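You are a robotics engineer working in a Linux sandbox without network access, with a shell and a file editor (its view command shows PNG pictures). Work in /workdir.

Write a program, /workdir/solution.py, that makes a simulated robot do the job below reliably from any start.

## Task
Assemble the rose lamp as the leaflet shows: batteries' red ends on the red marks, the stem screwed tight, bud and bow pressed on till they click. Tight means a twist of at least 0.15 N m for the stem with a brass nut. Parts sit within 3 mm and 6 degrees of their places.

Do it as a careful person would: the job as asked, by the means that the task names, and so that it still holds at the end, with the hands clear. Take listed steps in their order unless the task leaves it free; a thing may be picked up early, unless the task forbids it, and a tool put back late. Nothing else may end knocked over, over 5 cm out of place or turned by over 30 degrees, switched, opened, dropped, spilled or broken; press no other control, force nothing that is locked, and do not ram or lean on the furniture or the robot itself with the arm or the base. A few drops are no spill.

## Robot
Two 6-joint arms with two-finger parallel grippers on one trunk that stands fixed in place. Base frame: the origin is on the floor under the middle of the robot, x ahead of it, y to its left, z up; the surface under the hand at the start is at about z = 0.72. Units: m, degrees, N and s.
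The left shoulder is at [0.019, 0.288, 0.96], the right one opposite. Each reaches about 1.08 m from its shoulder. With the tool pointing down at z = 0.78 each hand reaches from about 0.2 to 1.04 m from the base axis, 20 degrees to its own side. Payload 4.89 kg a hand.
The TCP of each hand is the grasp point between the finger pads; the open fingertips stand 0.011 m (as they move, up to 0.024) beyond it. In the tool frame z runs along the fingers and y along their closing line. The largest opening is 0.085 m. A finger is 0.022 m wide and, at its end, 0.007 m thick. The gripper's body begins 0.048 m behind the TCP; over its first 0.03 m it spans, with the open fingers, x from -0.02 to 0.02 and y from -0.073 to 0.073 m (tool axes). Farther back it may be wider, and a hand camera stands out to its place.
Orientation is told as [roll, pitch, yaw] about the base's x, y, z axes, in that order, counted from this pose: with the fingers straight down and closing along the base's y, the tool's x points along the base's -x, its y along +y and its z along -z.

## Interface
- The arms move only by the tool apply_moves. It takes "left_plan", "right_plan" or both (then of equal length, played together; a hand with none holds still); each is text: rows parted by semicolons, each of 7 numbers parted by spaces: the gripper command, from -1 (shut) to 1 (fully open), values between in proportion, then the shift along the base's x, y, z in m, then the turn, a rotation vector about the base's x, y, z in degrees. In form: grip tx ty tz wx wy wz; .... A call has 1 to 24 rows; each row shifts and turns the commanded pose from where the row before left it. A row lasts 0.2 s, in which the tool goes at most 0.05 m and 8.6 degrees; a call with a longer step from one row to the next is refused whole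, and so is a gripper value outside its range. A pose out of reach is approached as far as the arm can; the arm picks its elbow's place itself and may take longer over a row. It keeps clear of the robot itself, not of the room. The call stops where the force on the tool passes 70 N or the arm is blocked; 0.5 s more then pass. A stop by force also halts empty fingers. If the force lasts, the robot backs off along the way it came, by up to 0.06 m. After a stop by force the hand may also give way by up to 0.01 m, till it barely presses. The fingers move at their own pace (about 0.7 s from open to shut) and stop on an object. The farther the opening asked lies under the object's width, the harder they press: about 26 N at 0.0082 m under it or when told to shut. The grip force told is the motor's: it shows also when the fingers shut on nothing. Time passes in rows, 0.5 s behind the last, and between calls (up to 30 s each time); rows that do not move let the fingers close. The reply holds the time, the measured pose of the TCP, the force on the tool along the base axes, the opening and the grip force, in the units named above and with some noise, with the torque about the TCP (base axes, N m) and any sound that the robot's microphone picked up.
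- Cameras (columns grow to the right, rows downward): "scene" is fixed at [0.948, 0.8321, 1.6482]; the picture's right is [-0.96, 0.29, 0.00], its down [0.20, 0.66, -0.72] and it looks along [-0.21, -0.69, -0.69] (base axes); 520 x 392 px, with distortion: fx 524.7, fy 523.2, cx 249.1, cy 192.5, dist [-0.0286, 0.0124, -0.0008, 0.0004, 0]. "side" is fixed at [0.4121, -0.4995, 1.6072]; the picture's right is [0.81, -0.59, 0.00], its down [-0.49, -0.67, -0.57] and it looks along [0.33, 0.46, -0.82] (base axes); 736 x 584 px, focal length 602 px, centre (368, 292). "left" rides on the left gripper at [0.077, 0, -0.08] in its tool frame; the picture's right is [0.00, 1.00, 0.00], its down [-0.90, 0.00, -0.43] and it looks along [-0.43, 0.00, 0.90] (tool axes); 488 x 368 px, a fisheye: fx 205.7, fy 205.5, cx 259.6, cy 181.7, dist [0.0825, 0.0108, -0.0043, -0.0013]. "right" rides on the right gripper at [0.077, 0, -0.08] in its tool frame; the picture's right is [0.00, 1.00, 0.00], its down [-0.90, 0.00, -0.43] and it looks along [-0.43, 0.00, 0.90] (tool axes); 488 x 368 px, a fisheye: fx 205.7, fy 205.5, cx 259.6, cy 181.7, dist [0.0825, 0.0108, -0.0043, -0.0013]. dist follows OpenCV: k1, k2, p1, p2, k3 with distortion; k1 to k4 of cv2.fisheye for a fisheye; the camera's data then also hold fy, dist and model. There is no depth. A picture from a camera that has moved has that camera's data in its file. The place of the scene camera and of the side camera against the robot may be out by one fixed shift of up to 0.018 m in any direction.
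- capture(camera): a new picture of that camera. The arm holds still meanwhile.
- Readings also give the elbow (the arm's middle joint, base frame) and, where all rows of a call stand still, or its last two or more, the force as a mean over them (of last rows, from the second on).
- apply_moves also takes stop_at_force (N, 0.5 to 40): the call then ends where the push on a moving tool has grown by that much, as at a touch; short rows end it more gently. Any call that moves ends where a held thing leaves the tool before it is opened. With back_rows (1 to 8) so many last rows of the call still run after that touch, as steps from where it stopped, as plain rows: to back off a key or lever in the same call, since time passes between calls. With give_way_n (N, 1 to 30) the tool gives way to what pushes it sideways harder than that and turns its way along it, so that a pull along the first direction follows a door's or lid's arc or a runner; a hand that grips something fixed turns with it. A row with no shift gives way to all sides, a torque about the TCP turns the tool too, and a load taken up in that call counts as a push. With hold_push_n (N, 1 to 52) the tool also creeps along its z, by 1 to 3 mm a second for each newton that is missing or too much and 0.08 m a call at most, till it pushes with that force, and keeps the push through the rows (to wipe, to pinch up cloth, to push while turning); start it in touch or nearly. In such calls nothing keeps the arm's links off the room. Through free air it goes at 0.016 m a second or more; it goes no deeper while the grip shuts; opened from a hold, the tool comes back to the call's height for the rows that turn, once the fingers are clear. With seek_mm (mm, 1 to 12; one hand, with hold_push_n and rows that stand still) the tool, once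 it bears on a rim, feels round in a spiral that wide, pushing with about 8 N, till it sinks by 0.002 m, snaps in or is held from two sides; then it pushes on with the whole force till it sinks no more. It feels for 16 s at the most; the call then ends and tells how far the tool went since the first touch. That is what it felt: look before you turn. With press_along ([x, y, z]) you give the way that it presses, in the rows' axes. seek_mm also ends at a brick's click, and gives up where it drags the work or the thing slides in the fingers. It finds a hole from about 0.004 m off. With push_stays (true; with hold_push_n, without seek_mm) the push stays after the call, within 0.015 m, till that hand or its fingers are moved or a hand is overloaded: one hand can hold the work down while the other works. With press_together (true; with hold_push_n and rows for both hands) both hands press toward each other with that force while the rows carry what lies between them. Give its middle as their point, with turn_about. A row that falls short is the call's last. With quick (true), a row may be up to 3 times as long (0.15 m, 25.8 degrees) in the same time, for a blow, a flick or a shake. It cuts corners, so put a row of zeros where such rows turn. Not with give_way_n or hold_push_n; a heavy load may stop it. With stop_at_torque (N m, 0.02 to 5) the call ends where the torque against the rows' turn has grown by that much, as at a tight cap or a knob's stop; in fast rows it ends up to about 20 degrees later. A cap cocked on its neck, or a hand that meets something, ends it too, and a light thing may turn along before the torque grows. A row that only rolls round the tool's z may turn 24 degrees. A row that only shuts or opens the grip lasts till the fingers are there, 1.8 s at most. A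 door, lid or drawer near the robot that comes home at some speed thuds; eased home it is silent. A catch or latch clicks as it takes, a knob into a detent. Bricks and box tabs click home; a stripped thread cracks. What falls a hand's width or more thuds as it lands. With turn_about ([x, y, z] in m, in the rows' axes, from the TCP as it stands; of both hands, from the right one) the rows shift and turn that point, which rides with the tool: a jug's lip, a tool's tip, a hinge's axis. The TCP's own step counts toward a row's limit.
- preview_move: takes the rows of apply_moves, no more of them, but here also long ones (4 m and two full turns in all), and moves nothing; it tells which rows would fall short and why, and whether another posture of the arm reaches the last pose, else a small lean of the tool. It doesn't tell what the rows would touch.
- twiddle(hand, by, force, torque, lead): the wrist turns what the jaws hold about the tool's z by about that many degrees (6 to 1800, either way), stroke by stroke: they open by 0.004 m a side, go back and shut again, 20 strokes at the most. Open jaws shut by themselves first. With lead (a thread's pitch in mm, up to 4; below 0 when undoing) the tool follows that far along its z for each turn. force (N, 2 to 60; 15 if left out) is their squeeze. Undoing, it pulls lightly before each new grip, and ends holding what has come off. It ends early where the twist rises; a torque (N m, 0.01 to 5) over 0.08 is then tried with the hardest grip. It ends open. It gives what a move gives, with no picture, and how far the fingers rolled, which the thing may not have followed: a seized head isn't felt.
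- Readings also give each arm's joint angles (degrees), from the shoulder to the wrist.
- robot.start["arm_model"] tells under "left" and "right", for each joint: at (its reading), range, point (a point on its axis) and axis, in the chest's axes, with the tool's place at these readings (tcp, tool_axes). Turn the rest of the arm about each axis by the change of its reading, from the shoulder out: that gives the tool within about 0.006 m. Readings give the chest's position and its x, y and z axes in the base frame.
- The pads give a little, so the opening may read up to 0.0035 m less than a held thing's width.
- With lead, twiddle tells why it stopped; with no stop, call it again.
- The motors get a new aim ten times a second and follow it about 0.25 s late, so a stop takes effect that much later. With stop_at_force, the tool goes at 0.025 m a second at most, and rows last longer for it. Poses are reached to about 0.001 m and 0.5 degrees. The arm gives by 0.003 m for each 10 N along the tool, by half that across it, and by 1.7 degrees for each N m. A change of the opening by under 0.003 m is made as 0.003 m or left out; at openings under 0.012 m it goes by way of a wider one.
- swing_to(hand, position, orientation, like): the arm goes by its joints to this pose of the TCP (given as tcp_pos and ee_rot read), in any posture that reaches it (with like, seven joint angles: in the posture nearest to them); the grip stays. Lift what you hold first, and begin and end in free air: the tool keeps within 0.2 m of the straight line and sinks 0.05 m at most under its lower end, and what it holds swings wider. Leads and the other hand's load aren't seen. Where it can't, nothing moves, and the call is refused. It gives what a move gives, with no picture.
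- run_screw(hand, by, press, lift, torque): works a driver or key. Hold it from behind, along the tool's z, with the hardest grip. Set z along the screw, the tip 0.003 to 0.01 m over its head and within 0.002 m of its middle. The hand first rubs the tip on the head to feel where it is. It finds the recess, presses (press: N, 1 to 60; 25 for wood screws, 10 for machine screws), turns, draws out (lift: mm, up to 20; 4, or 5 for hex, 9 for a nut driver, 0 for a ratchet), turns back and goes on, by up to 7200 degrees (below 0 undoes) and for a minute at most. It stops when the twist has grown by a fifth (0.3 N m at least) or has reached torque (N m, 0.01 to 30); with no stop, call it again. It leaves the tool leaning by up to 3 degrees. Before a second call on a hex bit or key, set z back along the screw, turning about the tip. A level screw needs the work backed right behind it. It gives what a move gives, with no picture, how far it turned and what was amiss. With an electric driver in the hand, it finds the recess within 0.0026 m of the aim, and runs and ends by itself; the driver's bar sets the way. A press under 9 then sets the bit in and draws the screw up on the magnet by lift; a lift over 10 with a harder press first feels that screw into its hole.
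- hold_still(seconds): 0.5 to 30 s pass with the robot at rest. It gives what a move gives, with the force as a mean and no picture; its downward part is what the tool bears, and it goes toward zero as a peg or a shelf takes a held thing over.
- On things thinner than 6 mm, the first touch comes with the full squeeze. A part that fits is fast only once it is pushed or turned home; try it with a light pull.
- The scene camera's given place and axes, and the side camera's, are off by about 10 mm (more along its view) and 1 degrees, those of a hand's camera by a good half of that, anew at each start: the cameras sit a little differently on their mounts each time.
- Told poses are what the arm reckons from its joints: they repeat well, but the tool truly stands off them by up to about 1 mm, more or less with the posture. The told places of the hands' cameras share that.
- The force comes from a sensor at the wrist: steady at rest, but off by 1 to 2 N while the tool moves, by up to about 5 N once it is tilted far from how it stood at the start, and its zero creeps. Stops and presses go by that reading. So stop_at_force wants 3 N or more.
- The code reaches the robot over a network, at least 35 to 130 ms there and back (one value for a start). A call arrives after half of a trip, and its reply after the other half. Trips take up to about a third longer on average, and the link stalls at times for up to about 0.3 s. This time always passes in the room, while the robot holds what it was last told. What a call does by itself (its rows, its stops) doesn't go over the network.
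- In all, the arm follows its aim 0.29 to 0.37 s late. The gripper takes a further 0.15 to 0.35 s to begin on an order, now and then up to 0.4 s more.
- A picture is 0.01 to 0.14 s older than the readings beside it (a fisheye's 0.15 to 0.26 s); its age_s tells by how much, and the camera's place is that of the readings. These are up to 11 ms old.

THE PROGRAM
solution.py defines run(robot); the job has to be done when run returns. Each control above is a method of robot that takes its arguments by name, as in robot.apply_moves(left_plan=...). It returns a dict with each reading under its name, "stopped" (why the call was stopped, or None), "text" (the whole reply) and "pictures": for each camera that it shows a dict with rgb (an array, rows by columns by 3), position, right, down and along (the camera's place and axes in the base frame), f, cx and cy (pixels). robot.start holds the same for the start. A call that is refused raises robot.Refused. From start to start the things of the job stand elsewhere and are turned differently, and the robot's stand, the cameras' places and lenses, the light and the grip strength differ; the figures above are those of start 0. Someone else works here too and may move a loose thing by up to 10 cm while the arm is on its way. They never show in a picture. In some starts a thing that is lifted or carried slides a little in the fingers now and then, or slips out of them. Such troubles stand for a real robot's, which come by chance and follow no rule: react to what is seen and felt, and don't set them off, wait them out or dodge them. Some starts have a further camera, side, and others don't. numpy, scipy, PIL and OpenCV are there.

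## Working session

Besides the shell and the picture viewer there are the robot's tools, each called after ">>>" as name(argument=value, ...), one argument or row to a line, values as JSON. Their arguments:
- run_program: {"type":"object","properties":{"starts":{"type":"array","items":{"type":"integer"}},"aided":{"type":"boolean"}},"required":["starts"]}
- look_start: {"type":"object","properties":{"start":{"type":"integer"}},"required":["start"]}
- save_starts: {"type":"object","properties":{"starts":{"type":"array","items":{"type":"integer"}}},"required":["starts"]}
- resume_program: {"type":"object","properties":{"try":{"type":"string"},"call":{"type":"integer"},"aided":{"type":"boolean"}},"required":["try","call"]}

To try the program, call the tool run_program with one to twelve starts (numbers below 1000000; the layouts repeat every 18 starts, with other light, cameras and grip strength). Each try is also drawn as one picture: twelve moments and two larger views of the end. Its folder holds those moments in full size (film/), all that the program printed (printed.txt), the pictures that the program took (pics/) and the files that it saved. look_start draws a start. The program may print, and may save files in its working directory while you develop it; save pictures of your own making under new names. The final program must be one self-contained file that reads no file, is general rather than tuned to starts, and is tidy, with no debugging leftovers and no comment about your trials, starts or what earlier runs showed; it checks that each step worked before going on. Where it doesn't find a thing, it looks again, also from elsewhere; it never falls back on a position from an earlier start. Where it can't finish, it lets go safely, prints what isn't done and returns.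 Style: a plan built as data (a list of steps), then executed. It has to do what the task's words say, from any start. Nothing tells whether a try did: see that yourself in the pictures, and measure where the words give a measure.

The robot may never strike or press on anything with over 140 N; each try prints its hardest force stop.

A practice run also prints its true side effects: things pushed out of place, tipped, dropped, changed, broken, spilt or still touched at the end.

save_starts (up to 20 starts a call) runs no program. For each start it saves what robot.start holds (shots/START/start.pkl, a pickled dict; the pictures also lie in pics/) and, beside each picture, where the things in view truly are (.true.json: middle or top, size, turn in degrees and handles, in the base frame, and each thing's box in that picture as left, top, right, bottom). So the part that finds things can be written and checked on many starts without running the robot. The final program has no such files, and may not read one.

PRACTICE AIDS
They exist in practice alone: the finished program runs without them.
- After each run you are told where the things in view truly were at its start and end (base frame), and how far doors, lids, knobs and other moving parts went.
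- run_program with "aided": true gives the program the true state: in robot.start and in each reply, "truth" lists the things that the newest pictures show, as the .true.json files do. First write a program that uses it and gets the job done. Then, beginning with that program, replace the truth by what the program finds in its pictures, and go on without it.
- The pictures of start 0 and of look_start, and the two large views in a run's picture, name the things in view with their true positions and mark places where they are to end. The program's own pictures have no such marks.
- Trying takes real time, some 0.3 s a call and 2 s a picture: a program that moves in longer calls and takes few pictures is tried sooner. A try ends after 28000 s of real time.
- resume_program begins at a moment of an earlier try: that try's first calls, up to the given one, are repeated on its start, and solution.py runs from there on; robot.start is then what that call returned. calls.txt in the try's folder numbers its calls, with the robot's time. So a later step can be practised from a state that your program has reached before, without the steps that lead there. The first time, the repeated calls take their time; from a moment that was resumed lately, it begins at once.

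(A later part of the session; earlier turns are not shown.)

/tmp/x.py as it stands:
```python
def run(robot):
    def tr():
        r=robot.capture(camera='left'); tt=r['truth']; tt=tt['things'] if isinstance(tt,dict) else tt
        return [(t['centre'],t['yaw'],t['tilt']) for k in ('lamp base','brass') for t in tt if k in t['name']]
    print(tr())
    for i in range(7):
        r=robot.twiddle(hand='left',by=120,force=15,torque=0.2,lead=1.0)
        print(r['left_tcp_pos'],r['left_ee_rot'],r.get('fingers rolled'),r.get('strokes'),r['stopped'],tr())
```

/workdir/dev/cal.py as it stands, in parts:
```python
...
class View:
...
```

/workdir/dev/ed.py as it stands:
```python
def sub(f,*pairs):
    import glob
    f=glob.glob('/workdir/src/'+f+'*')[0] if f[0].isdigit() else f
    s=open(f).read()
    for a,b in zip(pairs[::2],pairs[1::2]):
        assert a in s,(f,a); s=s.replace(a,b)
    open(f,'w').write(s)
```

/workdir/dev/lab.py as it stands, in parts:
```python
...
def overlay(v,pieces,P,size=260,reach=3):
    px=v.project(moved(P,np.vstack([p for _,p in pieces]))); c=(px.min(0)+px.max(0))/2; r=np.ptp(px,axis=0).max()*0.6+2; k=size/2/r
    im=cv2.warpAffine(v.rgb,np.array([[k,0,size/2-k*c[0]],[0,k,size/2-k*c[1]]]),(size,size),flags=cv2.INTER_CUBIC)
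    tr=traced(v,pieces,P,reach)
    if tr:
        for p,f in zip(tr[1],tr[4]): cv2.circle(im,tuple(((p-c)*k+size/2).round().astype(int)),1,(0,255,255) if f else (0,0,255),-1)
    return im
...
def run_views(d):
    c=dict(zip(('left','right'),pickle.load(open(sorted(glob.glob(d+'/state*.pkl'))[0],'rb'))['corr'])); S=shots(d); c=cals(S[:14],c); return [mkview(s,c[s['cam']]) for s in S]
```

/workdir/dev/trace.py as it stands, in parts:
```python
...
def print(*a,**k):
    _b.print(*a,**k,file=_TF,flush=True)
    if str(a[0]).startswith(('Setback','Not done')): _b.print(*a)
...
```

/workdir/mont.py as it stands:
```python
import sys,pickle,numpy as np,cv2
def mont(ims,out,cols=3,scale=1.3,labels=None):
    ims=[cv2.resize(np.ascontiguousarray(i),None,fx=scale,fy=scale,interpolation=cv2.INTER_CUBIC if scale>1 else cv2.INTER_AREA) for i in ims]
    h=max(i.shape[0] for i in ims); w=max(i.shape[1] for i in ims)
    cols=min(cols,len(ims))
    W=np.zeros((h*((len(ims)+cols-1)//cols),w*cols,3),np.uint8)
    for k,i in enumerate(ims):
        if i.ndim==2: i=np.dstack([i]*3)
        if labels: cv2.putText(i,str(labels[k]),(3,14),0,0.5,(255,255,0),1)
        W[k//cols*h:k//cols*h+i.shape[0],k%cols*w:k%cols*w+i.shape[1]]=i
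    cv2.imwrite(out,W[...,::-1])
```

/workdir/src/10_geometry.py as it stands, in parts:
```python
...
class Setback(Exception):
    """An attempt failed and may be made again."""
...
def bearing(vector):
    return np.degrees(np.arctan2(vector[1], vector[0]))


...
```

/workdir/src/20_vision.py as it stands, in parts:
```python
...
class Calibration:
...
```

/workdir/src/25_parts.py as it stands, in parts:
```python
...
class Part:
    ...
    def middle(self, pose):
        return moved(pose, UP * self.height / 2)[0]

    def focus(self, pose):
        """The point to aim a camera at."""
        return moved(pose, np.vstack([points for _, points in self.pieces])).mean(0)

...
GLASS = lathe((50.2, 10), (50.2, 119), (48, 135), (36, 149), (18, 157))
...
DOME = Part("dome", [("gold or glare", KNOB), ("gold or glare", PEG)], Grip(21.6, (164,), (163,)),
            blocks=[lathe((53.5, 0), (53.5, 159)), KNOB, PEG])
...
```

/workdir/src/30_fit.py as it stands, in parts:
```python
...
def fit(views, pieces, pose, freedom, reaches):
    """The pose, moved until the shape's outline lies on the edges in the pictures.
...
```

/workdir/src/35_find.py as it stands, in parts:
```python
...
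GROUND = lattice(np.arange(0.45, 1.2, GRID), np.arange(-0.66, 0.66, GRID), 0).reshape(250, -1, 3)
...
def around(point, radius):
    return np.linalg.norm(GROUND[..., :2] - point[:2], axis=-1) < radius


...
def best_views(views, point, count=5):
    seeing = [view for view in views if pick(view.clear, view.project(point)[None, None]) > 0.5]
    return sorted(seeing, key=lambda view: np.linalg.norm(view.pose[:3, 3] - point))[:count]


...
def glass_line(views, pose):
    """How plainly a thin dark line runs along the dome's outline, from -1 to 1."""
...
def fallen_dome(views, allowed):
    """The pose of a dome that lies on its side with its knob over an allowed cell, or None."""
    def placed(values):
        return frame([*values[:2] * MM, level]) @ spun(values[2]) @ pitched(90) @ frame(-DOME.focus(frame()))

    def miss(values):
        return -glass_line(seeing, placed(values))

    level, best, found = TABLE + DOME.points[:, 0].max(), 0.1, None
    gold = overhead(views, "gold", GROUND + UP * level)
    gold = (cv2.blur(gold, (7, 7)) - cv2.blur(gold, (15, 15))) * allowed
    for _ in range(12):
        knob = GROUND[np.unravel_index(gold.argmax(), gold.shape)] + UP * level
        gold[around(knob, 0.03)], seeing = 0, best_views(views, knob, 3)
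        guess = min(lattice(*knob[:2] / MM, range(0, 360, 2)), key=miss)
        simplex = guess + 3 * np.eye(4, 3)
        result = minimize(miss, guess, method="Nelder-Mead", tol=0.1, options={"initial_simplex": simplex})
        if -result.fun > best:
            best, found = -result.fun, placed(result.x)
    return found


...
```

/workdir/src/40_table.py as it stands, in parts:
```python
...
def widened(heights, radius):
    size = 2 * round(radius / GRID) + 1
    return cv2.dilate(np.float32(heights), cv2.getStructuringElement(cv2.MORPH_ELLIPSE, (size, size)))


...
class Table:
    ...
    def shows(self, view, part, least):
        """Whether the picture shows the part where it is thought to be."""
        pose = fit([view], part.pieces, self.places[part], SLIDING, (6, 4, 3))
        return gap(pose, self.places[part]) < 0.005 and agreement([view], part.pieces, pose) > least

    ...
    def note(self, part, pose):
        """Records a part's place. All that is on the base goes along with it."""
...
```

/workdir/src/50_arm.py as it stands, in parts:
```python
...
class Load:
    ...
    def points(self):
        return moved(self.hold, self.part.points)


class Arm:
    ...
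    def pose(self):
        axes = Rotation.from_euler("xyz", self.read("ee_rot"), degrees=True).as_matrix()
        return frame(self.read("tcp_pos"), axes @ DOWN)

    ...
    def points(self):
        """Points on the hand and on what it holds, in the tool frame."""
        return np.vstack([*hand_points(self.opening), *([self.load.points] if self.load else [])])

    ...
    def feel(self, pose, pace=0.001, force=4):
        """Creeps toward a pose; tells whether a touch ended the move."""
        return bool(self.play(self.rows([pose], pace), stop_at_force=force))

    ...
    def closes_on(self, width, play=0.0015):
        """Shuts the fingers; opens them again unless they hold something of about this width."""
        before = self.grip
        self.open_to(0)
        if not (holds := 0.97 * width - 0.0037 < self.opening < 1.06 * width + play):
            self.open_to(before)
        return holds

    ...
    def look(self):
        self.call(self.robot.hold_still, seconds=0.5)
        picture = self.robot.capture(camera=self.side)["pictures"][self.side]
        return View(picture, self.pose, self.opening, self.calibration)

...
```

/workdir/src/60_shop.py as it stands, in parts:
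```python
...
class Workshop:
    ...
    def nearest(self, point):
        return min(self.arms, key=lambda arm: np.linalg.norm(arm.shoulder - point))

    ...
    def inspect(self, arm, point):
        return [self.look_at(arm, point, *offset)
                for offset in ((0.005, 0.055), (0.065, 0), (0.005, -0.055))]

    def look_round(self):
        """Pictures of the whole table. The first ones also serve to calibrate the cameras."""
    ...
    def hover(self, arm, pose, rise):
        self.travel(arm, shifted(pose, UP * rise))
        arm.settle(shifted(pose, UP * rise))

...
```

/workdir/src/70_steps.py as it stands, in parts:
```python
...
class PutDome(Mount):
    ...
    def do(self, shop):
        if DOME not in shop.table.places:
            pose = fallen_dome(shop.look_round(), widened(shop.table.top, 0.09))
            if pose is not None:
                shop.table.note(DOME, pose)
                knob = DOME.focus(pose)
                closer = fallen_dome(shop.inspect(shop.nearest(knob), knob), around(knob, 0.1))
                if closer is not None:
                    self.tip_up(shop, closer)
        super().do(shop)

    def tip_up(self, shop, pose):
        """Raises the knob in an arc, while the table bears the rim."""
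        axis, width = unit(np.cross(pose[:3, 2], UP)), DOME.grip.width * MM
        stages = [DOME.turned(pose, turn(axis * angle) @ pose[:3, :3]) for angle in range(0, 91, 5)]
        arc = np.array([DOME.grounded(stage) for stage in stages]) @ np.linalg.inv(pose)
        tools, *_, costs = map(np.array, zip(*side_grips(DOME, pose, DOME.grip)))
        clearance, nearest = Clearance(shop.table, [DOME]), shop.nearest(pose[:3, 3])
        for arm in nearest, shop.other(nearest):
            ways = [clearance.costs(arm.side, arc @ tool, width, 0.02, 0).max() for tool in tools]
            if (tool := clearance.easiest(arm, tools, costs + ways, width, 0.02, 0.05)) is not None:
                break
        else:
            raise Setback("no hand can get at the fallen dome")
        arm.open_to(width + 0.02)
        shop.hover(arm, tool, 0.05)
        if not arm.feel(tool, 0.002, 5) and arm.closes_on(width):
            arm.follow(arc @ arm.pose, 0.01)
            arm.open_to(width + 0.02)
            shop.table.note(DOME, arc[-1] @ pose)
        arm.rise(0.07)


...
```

```bash
cd /workdir && cat src/25_parts* src/30_fit*; cat dev/data.py; cat tl; tail -30 runs/052_start3/trace.txt | cut -c1-200
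```

```text
# ---------------------------------------------------------------- the kit

def lathe(*profile, lobes=0):
    """A round body from (radius, height) or (radius, height, depth of its lobes), in mm."""
    circle = ring(1, 60 if max(cut[0] for cut in profile) > 20 else 32)
    wave = np.cos(lobes * np.arctan2(circle[:, 1:2], circle[:, :1]))
    return np.vstack([circle * (r + sum(depth) * wave) + UP * z for r, z, *depth in profile]) * MM


def blade(angle, twist, *ribs, lift=0):
    """A leaf or loop from ribs (distance from the axis, half width, height), in mm."""
    points = [(x, side * y, lift + z + side * y * twist) for x, y, z in ribs for side in (1, -1)]
    return moved(spun(angle), np.array(points) * MM)


def cell(start, end):
    return lathe((6.8, start), (6.8, end))[:, [2, 0, 1]] + UP * 7 * MM


def wall(inner, outer, height):
    """A ring-shaped wall as convex blocks, in mm."""
    arc = lathe((inner, 0), (outer, height)).reshape(2, 60, 3)[:, :6].reshape(-1, 3)
    return [moved(spun(angle), arc) for angle in range(0, 360, 30)]


@dataclass
class Grip:
    width: float            # mm between the fingers
    tips: tuple             # mm from the part's foot up to the fingertips, the best first
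    aslant: tuple           # the same for a hand that comes from the side
    step: float = 15        # turn between the directions in which the fingers may close
    length: float = 0       # mm between the fingers if they must take it by its ends
    bites: tuple = (11, 7, 4.5)     # mm by which the fingers may reach past it, the best first
    offset: float = 0       # mm from its axis to the middle between the fingers
    heading: float = 0      # turn of the fingers there
    slant: float = 20       # a hand that leans by more than this comes from the side
    foot: float = 0         # mm of its foot that are all the fingers can get at when it lies
    skews: tuple = (0,)     # turns by which the fingers may stand off their heading

    def stances(self):
        """Frames on the part in which the fingers close along y, each with its skew."""
        angles = np.arange(0, 360 if self.offset else 180, self.step)
        middle = frame([self.offset * MM, 0, 0]) @ spun(self.heading)
        return [(spun(angle) @ middle @ spun(flip + skew), skew)
                for angle, flip, skew in itertools.product(angles, (0, 180), self.skews)]


@dataclass(eq=False)
class Part:
    name: str
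    pieces: list            # the convex pieces that show in pictures: (colour, points)
    grip: Grip = None
    period: float = 0       # its shape repeats after this turn; 0 for a round part
    rests: tuple = (0,)     # tilts at which it can lie on a table
    blocks: list = None     # the convex pieces that are in a hand's way, if they are others
    spare: Grip = None      # a second grip, only for carrying

    def __post_init__(self):
        self.blocks = self.blocks or [points for _, points in self.pieces]
        self.points = np.vstack(self.blocks)
        self.height = self.points[:, 2].max()

    def middle(self, pose):
        return moved(pose, UP * self.height / 2)[0]

    def focus(self, pose):
        """The point to aim a camera at."""
        return moved(pose, np.vstack([points for _, points in self.pieces])).mean(0)

    def levels(self, pose):
        return moved(pose, self.points)[:, 2]

    def turned(self, pose, axes):
        """The pose with other axes and the same middle."""
        return frame(self.middle(pose) - axes[:, 2] * self.height / 2, axes)

    def grounded(self, pose):
        return shifted(pose, UP * (TABLE - self.levels(pose).min()))

    def rest_poses(self):
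        for lean in self.rests:
            for heading in np.arange(0, 360 if lean % 180 else self.period or 1, 15):
                for spin in (90, 270) if lean % 180 and self.period == 360 else (0,):
                    pose = spun(heading) @ pitched(lean) @ spun(spin)
                    yield shifted(self.grounded(pose), UP * 3 * MM)


BAY = 28.5                  # mm from the base's axis to the middle of a battery
LEAF = (7, 5.7, 13.8), (14, 11.3, 18.3), (22, 10.4, 22.5), (32, 8.3, 23.6), (40.7, 0.5, 25.6)
SEPAL = (10, 4.2, 13.4), (15, 4.9, 13.6), (20, 4.9, 11.3), (23.9, 0.5, 7.8)
LOOP = (8, 5.1, 2), (24.1, 5.1, 13.8), (21.2, 5.1, 17.9)
CELL = [("white", cell(-24.4, 10.5)), ("red", cell(10.5, 23.6))]
NUT, ROD = lathe((12.7, 0), (12.7, 13)), lathe((3.5, 13), (3.5, 77.6))
KNOB, PEG = lathe((10.7, 160.5), (10.7, 179)), lathe((6, 179), (6, 186))
GLASS = lathe((50.2, 10), (50.2, 119), (48, 135), (36, 149), (18, 157))
RED_PETALS = lathe((8, 0), (20.8, 10), (25.8, 20, 0.6), (27.8, 34.6, -1), lobes=5)
PINK_PETALS = lathe((7, 0), (13.4, 10), (16.5, 22, -0.5), (17.5, 38.3, 0.9), lobes=4)
BULB = lathe((5.3, 0), (8.1, 9), (8.6, 18), (8.7, 34), (7.6, 40), (3.7, 43.6))

BASE = Part("base", [("brown or white", lathe((62.4, 0), (62, 27), (61.6, 33)))],
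            blocks=[lathe((50, 0), (50, 7)), lathe((5, 0), (3, 50)),
                    *wall(50, 60, 23), *wall(56, 62, 33)])
BATTERIES = [Part(name, CELL, Grip(14.1, (3.5,), (2,), 180, 49.5, (11, 4, -4, 35)), 360)
             for name in ("first battery", "second battery")]
COVER = Part("cover", [("green", lathe((54, 0), (54, 4))), ("green", lathe((14, 4), (14, 18)))],
             Grip(28, (6, 9), (6,)))
STEM = Part("stem", [("gold", NUT), ("green", ROD)], Grip(6.7, (24, 34), (19, 31, 43)), 0, (98, 0),
            [NUT, ROD, lathe((1.7, 78), (1.7, 85))])
SLEEVE = Part("leaf sleeve", [("green", lathe((7.1, 0), (7.1, 34))),
                              ("green", blade(0, -0.32, *LEAF)),
                              ("green", blade(180, -0.32, *LEAF, lift=5.8))],
              Grip(14.1, (10, 18), (21,), 180, foot=10), 360, (0, 90, 180))
CALYX = Part("calyx", [("green", lathe((7, 0), (12.4, 14)))]
             + [("green", blade(72 * i, -0.29, *SEPAL)) for i in range(5)],
             Grip(43.6, (1.5,), (), 72, bites=(11,), offset=2.25, heading=90, slant=10), 72, (0, 180),
             spare=Grip(45.9, (1.5,), (1.5,), 72, bites=(17,), offset=7.4, skews=(0, -10, 10)))
RED_CUP = Part("red cup", [("red", RED_PETALS)], Grip(54.4, (12, 20), (11,)), 72, (0, 45, 180))
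PINK_CUP = Part("pink cup", [("pink", PINK_PETALS)], Grip(35, (27,), (15,)), 90, (0, 80, 180))
BUD = Part("bud", [("cream or glare", BULB)], Grip(17.9, (29.5,), (10, 19, 3), 15, 43.6), 0, (90, 0))
DOME = Part("dome", [("gold or glare", KNOB), ("gold or glare", PEG)], Grip(21.6, (164,), (163,)),
            blocks=[lathe((53.5, 0), (53.5, 159)), KNOB, PEG])
BOW = Part("bow", [("purple", lathe((12, 0), (18, 19), (8, 25)))]
           + [("purple", blade(45 * i, 0, *LOOP)) for i in range(8)],
           Grip(46.5, (3, 7), (3,)), 45, (0, 40))
KIT = [BASE, COVER, *BATTERIES, STEM, SLEEVE, CALYX, RED_CUP, PINK_CUP, BUD, BOW, DOME]


# ---------------------------------------------------------------- fitting shapes to pictures

def outline(view, pieces, pose):
    """For each convex piece: its colour, its points on the shape's outline, and tangents."""
    hulls, found = [], []
    for _, points in pieces:
        local = view.local(moved(pose, points))
        flat = local[:, :2] / np.maximum(local[:, 2:], 0.01)
        order = cv2.convexHull(flat.astype(np.float32), returnPoints=False)[:, 0]
        order = np.r_[order, order[0]]
        rays = unit(local[order])
        hulls.append((points[order], rays, unit(np.cross(rays[:-1], rays[1:]))))
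    for (colour, _), (corners, rays, own) in zip(pieces, hulls):
        way = np.r_[0, np.cumsum(np.linalg.norm(np.diff(rays, axis=0), axis=1))]
        spots = np.arange(0, 0.999 * way[-1], max(0.006, way[-1] / 150))
        marks = np.interp(spots, way, range(len(way)))
        tangents = np.diff(corners, axis=0)[marks.astype(int)]
        points = corners[marks.astype(int)] + (marks % 1)[:, None] * tangents
        local = view.local(moved(pose, points))
        shown = pick(view.clear, view.pixels(local)[None])[0] > 0.5
        for _, _, sides in hulls:
            if sides is not own:
                shown &= (local @ sides.T).min(1) < 1e-5
        if shown.any():
            found.append((colour, points[shown], tangents[shown], corners.mean(0)))
    return found


def traced(view, pieces, pose, reach):
    """The outline's points, their pixels, normals, nearest edges, filling and colours."""
    rows = []
    for colour, points, tangents, middle in outline(view, pieces, pose):
        pixels, normals = crossing(view, moved(pose, points), tangents @ pose[:3, :3].T)
        deepest = points + np.clip(middle - points, -0.008, 0.008)
        inside = view.project(moved(pose, np.linspace(points, deepest, 5)[1:-1]))
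        rows.append((points, pixels, normals, *view.edges(view.like(colour), pixels, normals, reach),
                     pick(view.like(colour), inside).mean(0), [colour] * len(points)))
    return [np.concatenate(column) for column in zip(*rows)]


def agreement(views, pieces, pose):
    """How well the pictures bear the pose out, from 0 to 1. Each colour must have its part in it."""
    traces = [trace[3:] for view in views if (trace := traced(view, pieces, pose, 3))]
    if not traces:
        return 0.0
    offsets, found, filled, colours = map(np.concatenate, zip(*traces))
    shares = found * np.minimum(1.5 * filled, 1) / (1 + offsets ** 2)
    weakest = min(np.r_[shares[colours == colour], 1, 1].mean() for colour in set(colours))
    return min(shares.sum() / (len(shares) + 10), 2 * weakest)


FREE, STANDING, SLIDING = [0, 1, 2, 3, 4, 5], [0, 1, 2, 5], [0, 1, 5]


def fit(views, pieces, pose, freedom, reaches):
    """The pose, moved until the shape's outline lies on the edges in the pictures.

    The last unknown is by how many pixels blur and glare have swollen the outline.
    """
    middle = np.vstack([points for _, points in pieces]).mean(0)
    for reach in reaches:
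        pivot, ways = frame(moved(pose, middle)[0]), np.eye(6)[freedom]
        trials = np.array([pivot @ nudge(0.01 * way) @ np.linalg.inv(pivot) @ pose for way in ways])
        slopes, misses = [np.diag([0.15] * len(ways) + [2])], [np.zeros(len(ways) + 1)]
        for view in views:
            if trace := traced(view, pieces, pose, reach):
                points, pixels, normals, offsets, found = trace[:5]
                slope = ((view.project(moved(trials, points)) - pixels) * normals).sum(-1) / 0.01
                slopes.append(np.c_[slope.T, np.ones(len(points))][found])
                misses.append(offsets[found])
        slopes, misses, step = np.vstack(slopes), np.concatenate(misses), misses[0]
        for scale in reach * np.array([1, 0.4, 0.2, 0.2]):
            weighted = slopes.T / (1 + ((slopes @ step - misses) / scale) ** 2)
            step = np.linalg.solve(weighted @ slopes, weighted @ misses)
        pose = pivot @ nudge(np.clip(step[:-1], -15, 15) @ ways) @ np.linalg.inv(pivot) @ pose
    return pose


def refine(views, part, pose):
    """The fitted pose; level and on the table unless the pictures clearly say otherwise."""
    pose, upright = fit(views, part.pieces, pose, FREE, (5, 4, 3, 3)), part in (BASE, DOME)
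    if part in BATTERIES:
        across = unit(np.cross(UP, pose[:3, 0]))
        pose = part.turned(pose, np.c_[pose[:3, 0], across, np.cross(pose[:3, 0], across)])
    if upright or tilt(pose) < 15:
        level = fit(views, part.pieces, part.turned(pose, levelled(pose)[:3, :3]), STANDING, (3, 3))
        loss = agreement(views, part.pieces, pose) - agreement(views, part.pieces, level)
        pose = level if upright or loss < 0.05 or tilt(pose) < 3.5 else pose
    if part.levels(pose).min() < TABLE + 0.0045 or part is BASE:
        return fit(views, part.pieces, part.grounded(pose), SLIDING, (3, 3))
    # Pale parts seem higher than they lie, because their shaded underside fades into the wood.
    return shifted(pose, -UP * 0.002 * (part in (BUD, *BATTERIES)))
import pickle,glob,sys,numpy as np
sys.path[:0]=['/workdir','/workdir/dev']
from mont import mont
np.set_printoptions(precision=3,suppress=True,linewidth=170)
def log(d):
    out=[]
    import io
    with io.BytesIO(b''.join(open(x,'rb').read() for x in sorted(glob.glob(d+'/log.pkl*')))) as f:
        while True:
            try: out.append(pickle.load(f))
            except Exception: return out
def shots(d):
    last={}; S=[]
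    for i,(name,k,r,tag) in enumerate(log(d)):
        if name=='capture':
            tt=r.get('truth') or []; tt=tt['things'] if isinstance(tt,dict) else tt
            S.append(dict(n=i,cam=k['camera'],pic=r['pictures'][k['camera']],read=dict(last),tag=tag,truth=tt))
        else: last.update({a:b for a,b in r.items() if a.startswith(('left_','right_'))})
    return S
#!/bin/bash
# tl RUN from-pattern [to-pattern]
sed -n "/$2/,/${3:-ZZZZ}/p" runs/$1/trace.txt | cut -c1-${W:-150} | grep -v "${X:-held\|==}" | sed 's/true tilt//; s/yaw [-0-9./]* //; s/  */ /g'
    59 survey missing []
    59 == t 97.3 real 101 cpu 16
Done: find the parts
    69 locate dome [ 0.73  -0.272  0.813] tilt 0 | err [1. 1. 0.] true tilt 0
    69 grasp right direct tilt 0 open 0.038 roll -4 cost 0.00
    82 took 0.0218 seen-hold [-0.3  0.7  0. ]
    90 feel False [-0.1  0.   0.6] [ 0.2  1.  -1. ]
    91 feel True [-0.6  0.3 10.2] [0.2 0.6 0. ]
    93 put [ 0.729 -0.272  0.978] tilt 1
    102 locate dome [ 0.7293 -0.2721  0.813 ] tilt 0 | err [1.3 0.9 0. ] true tilt 0
    102 grasp right direct tilt 0 open 0.038 roll -6 cost 0.00
    115 took 0.0215 seen-hold [-0.   0.1  0. ]
    120 feel True [-0.7 -0.1  2.8] [-1.6 -1.  -3.5]
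TOPPLED
Done: topple
Setback at 'put the dome on': the dome was not found.
Setback at 'put the dome on': the dome was not found.
Setback at 'put the dome on': the dome was not found.
Setback at 'put the dome on': the dome was not found.
    370 == t 646.1 real 564 cpu 39
```

```bash
cd /workdir && cat > dev/e30.py <<'E'
from lab import *
V=run_views('runs/052_start3')
for v in V[14:60]: print(v.s['n'],v.s['tag'],v.s['cam'],v.pose[:3,3].round(2))
W=[v for v in V if v.s['n']>124][:14]
for v in W:
    for t in v.s['truth']:
        if 'dome' in t['name']: tt=t
print(tt)
pickle.dump([(v.picture,v.tool,v.opening,v.calibration.mount,v.calibration.wood) for v in [v for v in V if v.s['n']>124][:20]],open('dev/dome_views2.pkl','wb'))
B=best_views(W,np.array(tt['centre']),4)
cv2.imwrite('v/a.png',np.vstack([np.hstack([v.rgb for v in B[:2]]),np.hstack([v.rgb for v in B[2:]])])[...,::-1])
E
./py dev/e30.py
```

```text
63 /carry_out/locate right [ 0.74 -0.33  1.06]
66 /carry_out/locate right [ 0.67 -0.29  1.06]
69 /carry_out/locate right [ 0.72 -0.22  1.06]
76 /carry_out/take right [ 0.66 -0.28  1.07]
81 /carry_out/take right [ 0.66 -0.28  0.99]
85 /carry_out/put_down right [ 0.73 -0.28  1.07]
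96 /carry_out/locate right [ 0.74 -0.33  1.06]
99 /carry_out/locate right [ 0.67 -0.29  1.06]
102 /carry_out/locate right [ 0.71 -0.22  1.06]
109 /carry_out/take right [ 0.66 -0.29  1.07]
114 /carry_out/take right [ 0.66 -0.29  0.99]
126 /carry_out/locate right [ 0.71 -0.33  1.04]
129 /carry_out/locate right [ 0.64 -0.29  1.04]
132 /carry_out/locate right [ 0.68 -0.23  1.04]
137 /carry_out left [0.45 0.44 1.16]
141 /carry_out left [0.75 0.39 1.12]
145 /carry_out left [0.82 0.33 1.09]
149 /carry_out left [0.75 0.25 1.09]
154 /carry_out left [0.71 0.04 1.08]
158 /carry_out left [0.6  0.08 1.09]
162 /carry_out left [ 0.51 -0.12  1.14]
168 /carry_out right [ 0.47 -0.49  1.16]
172 /carry_out right [ 0.74 -0.34  1.12]
176 /carry_out right [ 0.84 -0.31  1.09]
180 /carry_out right [ 0.72 -0.22  1.09]
184 /carry_out right [ 0.71 -0.06  1.08]
188 /carry_out right [ 0.61 -0.11  1.09]
192 /carry_out right [0.5  0.07 1.14]
196 /carry_out right [ 0.66 -0.29  0.94]
199 /carry_out right [ 0.58 -0.26  0.94]
202 /carry_out right [ 0.62 -0.19  0.94]
205 /carry_out/locate right [ 0.66 -0.29  0.94]
208 /carry_out/locate right [ 0.58 -0.26  0.94]
211 /carry_out/locate right [ 0.62 -0.19  0.94]
217 /carry_out left [0.48 0.46 1.16]
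221 /carry_out left [0.72 0.4  1.12]
225 /carry_out left [0.81 0.33 1.09]
229 /carry_out left [0.73 0.26 1.09]
233 /carry_out left [0.71 0.06 1.08]
237 /carry_out left [0.6  0.04 1.09]
241 /carry_out left [ 0.52 -0.11  1.14]
247 /carry_out right [ 0.47 -0.41  1.16]
251 /carry_out right [ 0.76 -0.41  1.12]
255 /carry_out right [ 0.81 -0.28  1.09]
259 /carry_out right [ 0.73 -0.28  1.09]
263 /carry_out right [ 0.75 -0.11  1.08]
{'name': 'clear dome', 'centre': [0.73, -0.226, 0.774], 'size': [0.107, 0.107, 0.186], 'yaw': -81.0, 'tilt': 90, 'foot_top_z': [0.706, 0.841]}
```

View /workdir/v/a.png

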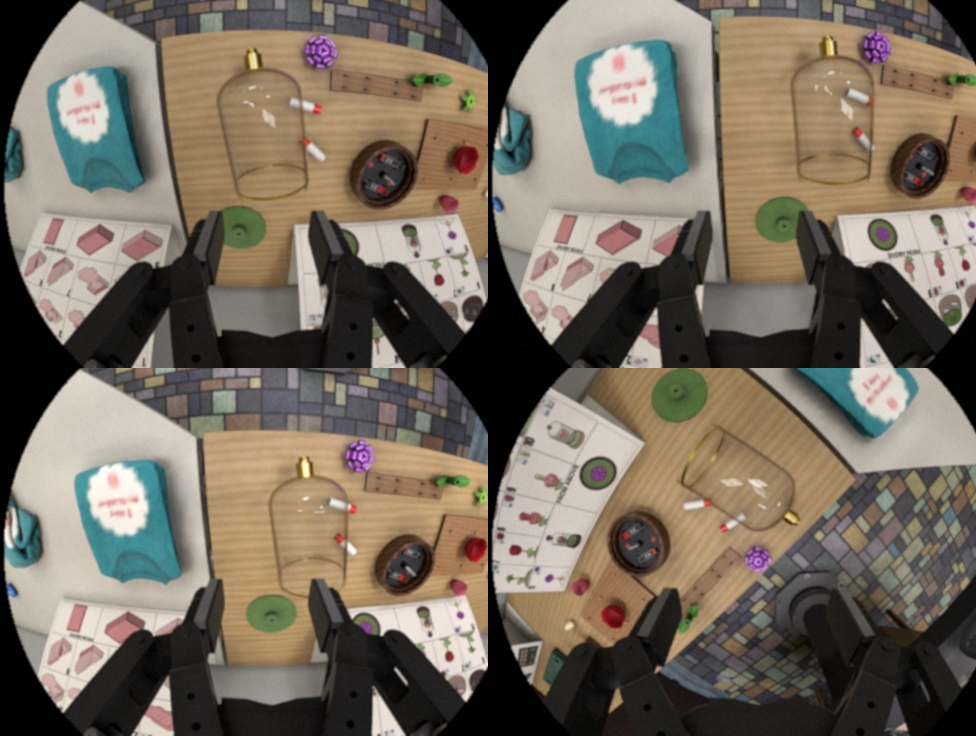

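```bash
cd /workdir && cat > dev/e30.py <<'E'
from lab import *
V=run_views('runs/052_start3')
for v in V:
    for t in v.s['truth']:
        if 'dome' in t['name'] and 120<v.s['n']<300: print(v.s['n'],t['centre'],t['yaw'])
A=[v for v in V if 135<v.s['n']<194]; C=[v for v in V if 194<v.s['n']<203]
pickle.dump([(v.picture,v.tool,v.opening,v.calibration.mount,v.calibration.wood) for v in C+A],open('dev/dome_views2.pkl','wb'))
al=np.ones(GROUND.shape[:2],bool)
P=fallen_dome(A,al); print(DOME.middle(P),bearing(P[:3,2]),glass_line(best_views(A,DOME.focus(P),3),P))
print([glass_line([v],P) for v in C])
Q=fallen_dome(C,around(DOME.focus(P),0.1)); print(Q)
ims=[np.hstack([overlay(v,[('dark',GLASS)]+DOME.pieces,P,400) for v in B]) for B in (best_views(A,DOME.focus(P),3),C)]
cv2.imwrite('v/a.png',np.vstack(ims)[...,::-1])
E
./py dev/e30.py
```

```text
126 [0.73, -0.226, 0.774] -81.0
129 [0.73, -0.226, 0.774] -81.0
132 [0.73, -0.226, 0.774] -81.0
137 [0.73, -0.226, 0.774] -81.0
141 [0.73, -0.226, 0.774] -81.0
145 [0.73, -0.226, 0.774] -81.0
149 [0.73, -0.226, 0.774] -81.0
154 [0.73, -0.226, 0.774] -81.0
158 [0.73, -0.226, 0.774] -81.0
162 [0.73, -0.226, 0.774] -81.0
168 [0.73, -0.226, 0.774] -81.0
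172 [0.73, -0.226, 0.774] -81.0
176 [0.73, -0.226, 0.774] -81.0
180 [0.73, -0.226, 0.774] -81.0
184 [0.73, -0.226, 0.774] -81.0
188 [0.73, -0.226, 0.774] -81.0
192 [0.73, -0.226, 0.774] -81.0
196 [0.73, -0.226, 0.774] -81.0
199 [0.73, -0.226, 0.774] -81.0
202 [0.73, -0.226, 0.774] -81.0
205 [0.73, -0.226, 0.774] -81.0
208 [0.73, -0.226, 0.774] -81.0
211 [0.73, -0.226, 0.774] -81.0
217 [0.73, -0.226, 0.774] -81.0
221 [0.73, -0.226, 0.774] -81.0
225 [0.73, -0.226, 0.774] -81.0
229 [0.73, -0.226, 0.774] -81.0
233 [0.73, -0.226, 0.774] -81.0
237 [0.73, -0.226, 0.774] -81.0
241 [0.73, -0.226, 0.774] -81.0
247 [0.73, -0.226, 0.774] -81.0
251 [0.73, -0.226, 0.774] -81.0
255 [0.73, -0.226, 0.774] -81.0
259 [0.73, -0.226, 0.774] -81.0
263 [0.73, -0.226, 0.774] -81.0
267 [0.73, -0.226, 0.774] -81.0
271 [0.73, -0.226, 0.774] -81.0
274 [0.73, -0.226, 0.774] -81.0
277 [0.73, -0.226, 0.774] -81.0
281 [0.73, -0.226, 0.774] -81.0
284 [0.73, -0.226, 0.774] -81.0
287 [0.73, -0.226, 0.774] -81.0
290 [0.73, -0.226, 0.774] -81.0
296 [0.73, -0.226, 0.774] -81.0
[ 0.732 -0.225  0.773] -171.14437164863764 0.6162322599011371
[np.float64(-0.2218970445793772), np.float64(0.21064623491047024), np.float64(-0.007074105503873428)]
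None
```

View /workdir/v/a.png

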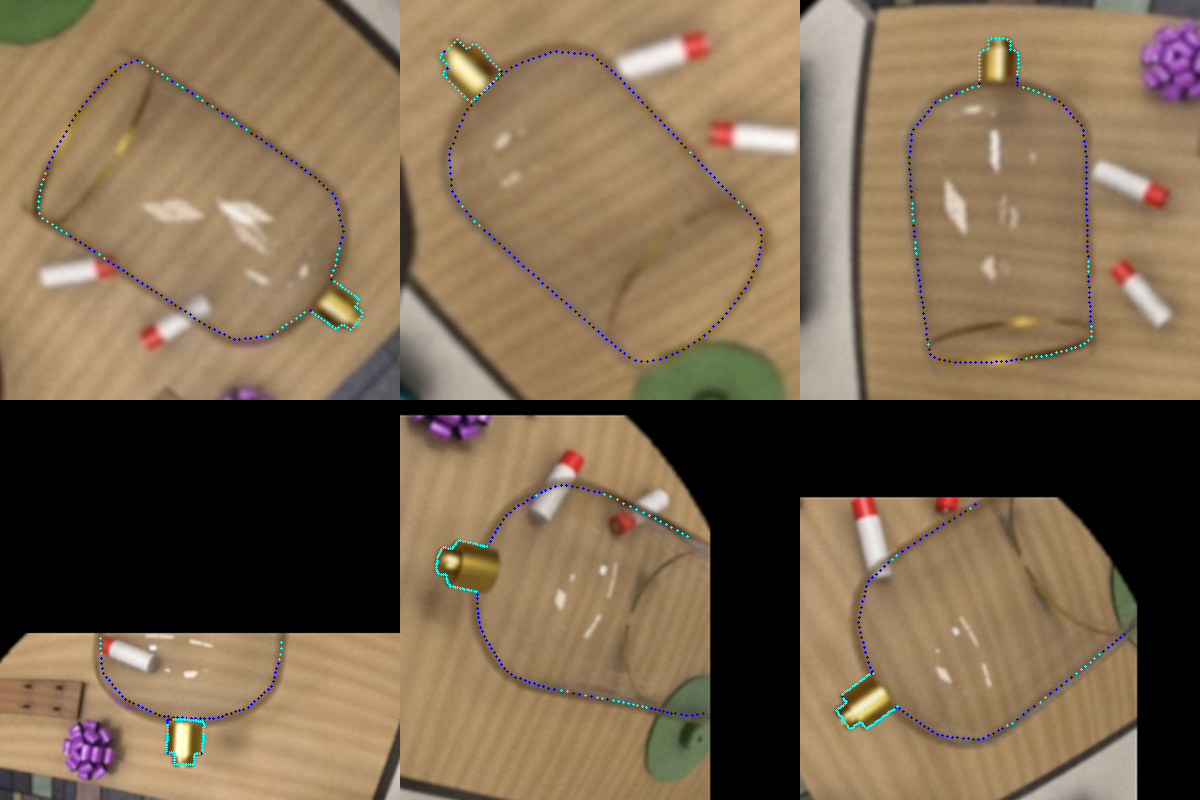

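```bash
cd /workdir && ./py - <<'E'
from ed import sub
sub('70','''            pose = fallen_dome(shop.look_round(), widened(shop.table.top, 0.09))
            if pose is not None:
                shop.table.note(DOME, pose)
                knob = DOME.focus(pose)
                closer = fallen_dome(shop.inspect(shop.nearest(knob), knob), around(knob, 0.1))
                if closer is not None:
                    self.tip_up(shop, closer)
''','''            pose = fallen_dome(shop.look_round(), widened(shop.table.top, 0.09))
            if pose is not None:
                shop.table.note(DOME, pose)
                self.tip_up(shop, pose)
''','''        shop.hover(arm, tool, 0.05)
        if not arm.feel(tool, 0.002, 5) and arm.closes_on(width):
''','''        shop.hover(arm, tool, 0.05)
        if not shop.table.shows(arm.look(), DOME, 0.2):
            raise Setback("the dome has rolled away")
        if not arm.feel(tool, 0.002, 5) and arm.closes_on(width):
''')
sub('35','DOME.points[:, 0].max(), 0.1, None','DOME.points[:, 0].max(), 0.18, None',
'''            best, found = -result.fun, placed(result.x)
''','''            best, found = -result.fun, fit(seeing, DOME.pieces, placed(result.x), [0, 1], (3, 3))
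''')
E
cat > dev/e30.py <<'E'
from lab import *
for f,sl in (('dev/dome_views.pkl',slice(3,None)),('dev/dome_views2.pkl',slice(3,None))):
    V=[View(p,t,o,Calibration(m,w)) for p,t,o,m,w in pickle.load(open(f,'rb'))][sl]
    P=fallen_dome(V,np.ones(GROUND.shape[:2],bool)); print(DOME.middle(P),bearing(P[:3,2]))
E
./py dev/e30.py; ./mk dev/x.py
```

```text
[ 0.748 -0.456  0.773] -124.66255290096785
[ 0.731 -0.225  0.773] -171.14437164863764
```

>>> run_program(
  starts=[3,21,4,7],
  aided=true,
)

```text
start 3: the program ran to its end; ended at 648 s after 372 calls; force stops 0; side effects: none; picture: runs/053_start3/film.png
truly, at the start (base frame, m): round lamp base middle [0.82, -0.01, 0.745], turned -109.0 degrees; white battery with a red end middle [0.711, -0.162, 0.727], turned 75.0 degrees; white battery with a red end middle [0.779, -0.146, 0.727], turned -129.0 degrees; moss green cover middle [0.944, -0.27, 0.729], turned -9.0 degrees; sleeve with two leaves middle [0.647, 0.045, 0.737], turned -81.0 degrees; pale green calyx middle [0.664, 0.162, 0.728], turned -175.0 degrees; wide red petal cup middle [0.774, 0.164, 0.747], turned 100.0 degrees; narrow pink petal cup middle [0.879, 0.178, 0.739], turned -43.0 degrees; clear dome middle [0.729, -0.273, 0.813], turned -87.0 degrees; stem with a brass nut middle [0.664, 0.285, 0.728], turned 156.0 degrees; cream light bud middle [0.868, 0.35, 0.729], turned 166.0 degrees; purple rosette bow middle [0.631, -0.144, 0.732], turned 159.0 degrees; gold grooved post middle [0.785, 0.355, 0.812], turned -180.0 degrees; yellow posy middle [0.73, 0.355, 0.754], turned -90.0 degrees; gold grooved post middle [0.785, 0.435, 0.812], turned -180.0 degrees; yellow posy middle [0.73, 0.435, 0.754],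 turned -90.0 degrees
truly, at the end (base frame, m): round lamp base middle [0.82, -0.01, 0.745], turned -109.0 degrees; white battery with a red end middle [0.707, -0.161, 0.727], turned 70.0 degrees; white battery with a red end middle [0.761, -0.13, 0.727], turned -131.0 degrees; moss green cover middle [0.944, -0.27, 0.729], turned -9.0 degrees; sleeve with two leaves middle [0.647, 0.045, 0.737], turned -81.0 degrees; pale green calyx middle [0.664, 0.162, 0.728], turned -175.0 degrees; wide red petal cup middle [0.774, 0.164, 0.747], turned 100.0 degrees; narrow pink petal cup middle [0.879, 0.178, 0.739], turned -43.0 degrees; clear dome middle [0.739, -0.226, 0.813], turned -66.0 degrees; stem with a brass nut middle [0.664, 0.285, 0.728], turned 156.0 degrees; cream light bud middle [0.868, 0.35, 0.729], turned 166.0 degrees; purple rosette bow middle [0.631, -0.144, 0.732], turned 159.0 degrees; rose lamp leaflet middle [1.024, 0.048, 0.853], turned -89.0 degrees; pink flower crown middle [0.67, 0.6, 0.751], turned -90.0 degrees; white name card middle [0.67, 0.395, 0.745], turned -90.0 degrees; yellow posy middle [0.73, 0.435, 0.754], turned -90.0 degrees
Traceback (most recent call last):
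  File "solution.py", line 1881, in g
    try: after(r,*a,**k)
         ~~~~~^^^^^^^^^^
  File "solution.py", line 1895, in <lambda>
    _wrap(Workshop,'carry_out',lambda r,s,st:(_pickle.dump(_state(s),open('state%d.pkl'%PLAN.index(st),'wb')),_say('== t',_R.time,'real %.0f cpu %.0f'%(_time.time()-_T0,_time.process_time()))))
                                                                                        ~~~~~~~~~~^^^^
ValueError: <<run_path>._Topple object at 0x7f1beceb2900> is not in list
Setback at 'put the dome on': the dome was not found.
Traceback (most recent call last):
  File "solution.py", line 1881, in g
    try: after(r,*a,**k)
         ~~~~~^^^^^^^^^^
  File "solution.py", line 1895, in <lambda>
    _wrap(Workshop,'carry_out',lambda r,s,st:(_pickle.dump(_state(s),open('state%d.pkl'%PLAN.index(st),'wb')),_say('== t',_R.time,'real %.0f cpu %.0f'%(_time.time()-_T0,_time.process_time()))))
                                                                                        ~~~~~~~~~~^^^^
ValueError: <<run_path>._Topple object at 0x7f1beceb2900> is not in list
Setback at 'put the dome on': the dome was not found.

start 21: the program ran to its end; ended at 395 s after 217 calls; force stops 0; side effects: none; picture: runs/053_start21/film.png
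truly, at the start (base frame, m): round lamp base middle [0.82, -0.01, 0.745], turned -109.0 degrees; white battery with a red end middle [0.711, -0.162, 0.727], turned 75.0 degrees; white battery with a red end middle [0.779, -0.146, 0.727], turned -129.0 degrees; moss green cover middle [0.944, -0.27, 0.729], turned -9.0 degrees; sleeve with two leaves middle [0.647, 0.045, 0.737], turned -81.0 degrees; pale green calyx middle [0.664, 0.162, 0.728], turned -175.0 degrees; wide red petal cup middle [0.774, 0.164, 0.747], turned 100.0 degrees; narrow pink petal cup middle [0.879, 0.178, 0.739], turned -43.0 degrees; clear dome middle [0.729, -0.273, 0.813], turned -87.0 degrees; stem with a brass nut middle [0.664, 0.285, 0.728], turned 156.0 degrees; cream light bud middle [0.868, 0.35, 0.729], turned 166.0 degrees; purple rosette bow middle [0.631, -0.144, 0.732], turned 159.0 degrees; gold grooved post middle [0.785, 0.355, 0.812], turned -180.0 degrees; gold grooved post middle [0.785, 0.435, 0.812], turned -180.0 degrees; yellow posy middle [0.73, 0.355, 0.754], turned -90.0 degrees; yellow posy middle [0.73, 0.435, 0.754], turned -90.0 degrees
truly, at the end (base frame, m): round lamp base middle [0.82, -0.01, 0.745], turned -109.0 degrees; white battery with a red end middle [0.711, -0.162, 0.727], turned 75.0 degrees; white battery with a red end middle [0.779, -0.146, 0.727], turned -129.0 degrees; moss green cover middle [0.944, -0.27, 0.729], turned -9.0 degrees; sleeve with two leaves middle [0.647, 0.045, 0.737], turned -81.0 degrees; pale green calyx middle [0.664, 0.162, 0.728], turned -175.0 degrees; wide red petal cup middle [0.774, 0.164, 0.747], turned 100.0 degrees; narrow pink petal cup middle [0.879, 0.178, 0.739], turned -43.0 degrees; clear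 dome middle [0.88, -0.37, 0.772], turned -110.0 degrees; stem with a brass nut middle [0.664, 0.285, 0.728], turned 156.0 degrees; cream light bud middle [0.868, 0.35, 0.729], turned 166.0 degrees; purple rosette bow middle [0.631, -0.144, 0.732], turned 159.0 degrees; pink flower crown middle [0.67, 0.6, 0.751], turned -90.0 degrees; white name card middle [0.67, 0.395, 0.745], turned -90.0 degrees; gold grooved post middle [0.785, 0.355, 0.812], turned -180.0 degrees; yellow posy middle [0.73, 0.355, 0.754], turned -90.0 degrees
Setback at 'topple': the dome slipped out of the fingers.
Setback at 'topple': the dome was not found.
Setback at 'topple': the dome was not found.
Setback at 'topple': the dome was not found.
Traceback (most recent call last):
  File "solution.py", line 1881, in g
    try: after(r,*a,**k)
         ~~~~~^^^^^^^^^^
  File "solution.py", line 1895, in <lambda>
    _wrap(Workshop,'carry_out',lambda r,s,st:(_pickle.dump(_state(s),open('state%d.pkl'%PLAN.index(st),'wb')),_say('== t',_R.time,'real %.0f cpu %.0f'%(_time.time()-_T0,_time.process_time()))))
                                                                                        ~~~~~~~~~~^^^^
ValueError: <<run_path>._Topple object at 0x7f6d5047e900> is not in list

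start 4: the program ran to its end; ended at 636 s after 373 calls; force stops 0; side effects: none; picture: runs/053_start4/film.png
truly, at the start (base frame, m): round lamp base middle [0.83, -0.083, 0.745], turned 73.0 degrees; white battery with a red end middle [0.681, -0.109, 0.727], turned -100.0 degrees; white battery with a red end middle [0.948, -0.086, 0.727], turned -44.0 degrees; moss green cover middle [0.91, -0.347, 0.729], turned -9.0 degrees; sleeve with two leaves middle [0.84, 0.103, 0.747], turned -151.0 degrees; pale green calyx middle [0.705, 0.191, 0.728], turned -138.0 degrees; wide red petal cup middle [0.931, 0.245, 0.737], turned 5.0 degrees; narrow pink petal cup middle [0.678, 0.016, 0.739], turned -4.0 degrees; clear dome middle [0.744, -0.305, 0.813], turned 99.0 degrees; stem with a brass nut middle [0.745, 0.088, 0.733], turned 131.0 degrees; cream light bud middle [0.914, -0.225, 0.729], turned -39.0 degrees; purple rosette bow middle [0.664, -0.188, 0.732], turned -100.0 degrees; gold grooved post middle [0.835, 0.305, 0.812], turned -180.0 degrees; yellow posy middle [0.78, 0.305, 0.754], turned -90.0 degrees; gold grooved post middle [0.835, 0.385, 0.812], turned -180.0 degrees; white name card middle [0.72, 0.345, 0.745], turned -90.0 degrees
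truly, at the end (base frame, m): round lamp base middle [0.83, -0.083, 0.745], turned 73.0 degrees; white battery with a red end middle [0.681, -0.109, 0.727], turned -100.0 degrees; white battery with a red end middle [0.948, -0.086, 0.727], turned -44.0 degrees; moss green cover middle [0.91, -0.347, 0.729], turned -9.0 degrees; sleeve with two leaves middle [0.84, 0.103, 0.747], turned -151.0 degrees; pale green calyx middle [0.705, 0.191, 0.728], turned -138.0 degrees; wide red petal cup middle [0.931, 0.245, 0.737], turned 5.0 degrees; narrow pink petal cup middle [0.678, 0.016, 0.739], turned -4.0 degrees; clear dome middle [0.752, -0.313, 0.813], turned 89.0 degrees; stem with a brass nut middle [0.745, 0.088, 0.733], turned 131.0 degrees; cream light bud middle [0.914, -0.225, 0.729], turned -39.0 degrees; purple rosette bow middle [0.664, -0.188, 0.732], turned -100.0 degrees; rose lamp leaflet middle [1.084, -0.01, 0.853], turned -90.0 degrees; pink flower crown middle [0.72, 0.55, 0.751], turned -90.0 degrees; folded teal t-shirt middle [0.8, -0.572, 0.751], turned -89.0 degrees; white name card middle [0.72, 0.345, 0.745], turned -90.0 degrees
Traceback (most recent call last):
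  File "solution.py", line 1881, in g
    try: after(r,*a,**k)
         ~~~~~^^^^^^^^^^
  File "solution.py", line 1895, in <lambda>
    _wrap(Workshop,'carry_out',lambda r,s,st:(_pickle.dump(_state(s),open('state%d.pkl'%PLAN.index(st),'wb')),_say('== t',_R.time,'real %.0f cpu %.0f'%(_time.time()-_T0,_time.process_time()))))
                                                                                        ~~~~~~~~~~^^^^
ValueError: <<run_path>._Topple object at 0x7f5e6ac16900> is not in list
Setback at 'put the dome on': the dome was not found.
Traceback (most recent call last):
  File "solution.py", line 1881, in g
    try: after(r,*a,**k)
         ~~~~~^^^^^^^^^^
  File "solution.py", line 1895, in <lambda>
    _wrap(Workshop,'carry_out',lambda r,s,st:(_pickle.dump(_state(s),open('state%d.pkl'%PLAN.index(st),'wb')),_say('== t',_R.time,'real %.0f cpu %.0f'%(_time.time()-_T0,_time.process_time()))))
                                                                                        ~~~~~~~~~~^^^^
ValueError: <<run_path>._Topple object at 0x7f5e6ac16900> is not in list
Setback at 'put the dome on': the dome was not found.

start 7: the program ran to its end; ended at 567 s after 320 calls; force stops 0; side effects: none; picture: runs/053_start7/film.png
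truly, at the start (base frame, m): round lamp base middle [0.841, -0.133, 0.745], turned -86.0 degrees; white battery with a red end middle [0.723, -0.114, 0.727], turned -90.0 degrees; white battery with a red end middle [0.662, 0.011, 0.727], turned -167.0 degrees; moss green cover middle [0.852, -0.369, 0.729], turned -171.0 degrees; sleeve with two leaves middle [0.647, 0.089, 0.737], turned -28.0 degrees; pale green calyx middle [0.864, 0.063, 0.729], turned 130.0 degrees; wide red petal cup middle [0.676, 0.175, 0.737], turned 63.0 degrees; narrow pink petal cup middle [0.679, -0.077, 0.745], turned -89.0 degrees; clear dome middle [0.699, -0.357, 0.813], turned 30.0 degrees; stem with a brass nut middle [0.769, 0.098, 0.739], turned -47.0 degrees; cream light bud middle [0.701, -0.209, 0.729], turned 174.0 degrees; purple rosette bow middle [0.831, -0.244, 0.732], turned -167.0 degrees; gold grooved post middle [0.785, 0.255, 0.812], turned -180.0 degrees; yellow posy middle [0.73, 0.255, 0.754], turned -90.0 degrees; white name card middle [0.67, 0.295, 0.745], turned -90.0 degrees; gold grooved post middle [0.785, 0.335, 0.812], turned -180.0 degrees
truly, at the end (base frame, m): round lamp base middle [0.841, -0.133, 0.745], turned -86.0 degrees; white battery with a red end middle [0.723, -0.114, 0.727], turned -90.0 degrees; white battery with a red end middle [0.662, 0.011, 0.727], turned -167.0 degrees; moss green cover middle [0.852, -0.369, 0.729], turned -171.0 degrees; sleeve with two leaves middle [0.647, 0.089, 0.737], turned -28.0 degrees; pale green calyx middle [0.864, 0.063, 0.729], turned 130.0 degrees; wide red petal cup middle [0.676, 0.175, 0.737], turned 63.0 degrees; narrow pink petal cup middle [0.679, -0.077, 0.745], turned -89.0 degrees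; clear dome middle [0.751, -0.273, 0.813], turned 19.0 degrees; stem with a brass nut middle [0.769, 0.098, 0.739], turned -47.0 degrees; cream light bud middle [0.701, -0.209, 0.729], turned 174.0 degrees; purple rosette bow middle [0.831, -0.244, 0.732], turned -167.0 degrees; pink flower crown middle [0.67, 0.5, 0.751], turned -90.0 degrees; rose lamp leaflet middle [1.037, -0.037, 0.853], turned -88.0 degrees; white name card middle [0.67, 0.295, 0.745], turned -90.0 degrees; folded teal t-shirt middle [0.75, -0.622, 0.751], turned -89.0 degrees
Setback at 'topple': scenario: no room.
Setback at 'topple': scenario: no room.
Setback at 'topple': scenario: no room.
Setback at 'topple': scenario: no room.
Traceback (most recent call last):
  File "solution.py", line 1881, in g
    try: after(r,*a,**k)
         ~~~~~^^^^^^^^^^
  File "solution.py", line 1895, in <lambda>
    _wrap(Workshop,'carry_out',lambda r,s,st:(_pickle.dump(_state(s),open('state%d.pkl'%PLAN.index(st),'wb')),_say('== t',_R.time,'real %.0f cpu %.0f'%(_time.time()-_T0,_time.process_time()))))
                                                                                        ~~~~~~~~~~^^^^
ValueError: <<run_path>._Topple object at 0x7f9b5fc7e900> is not in list
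```

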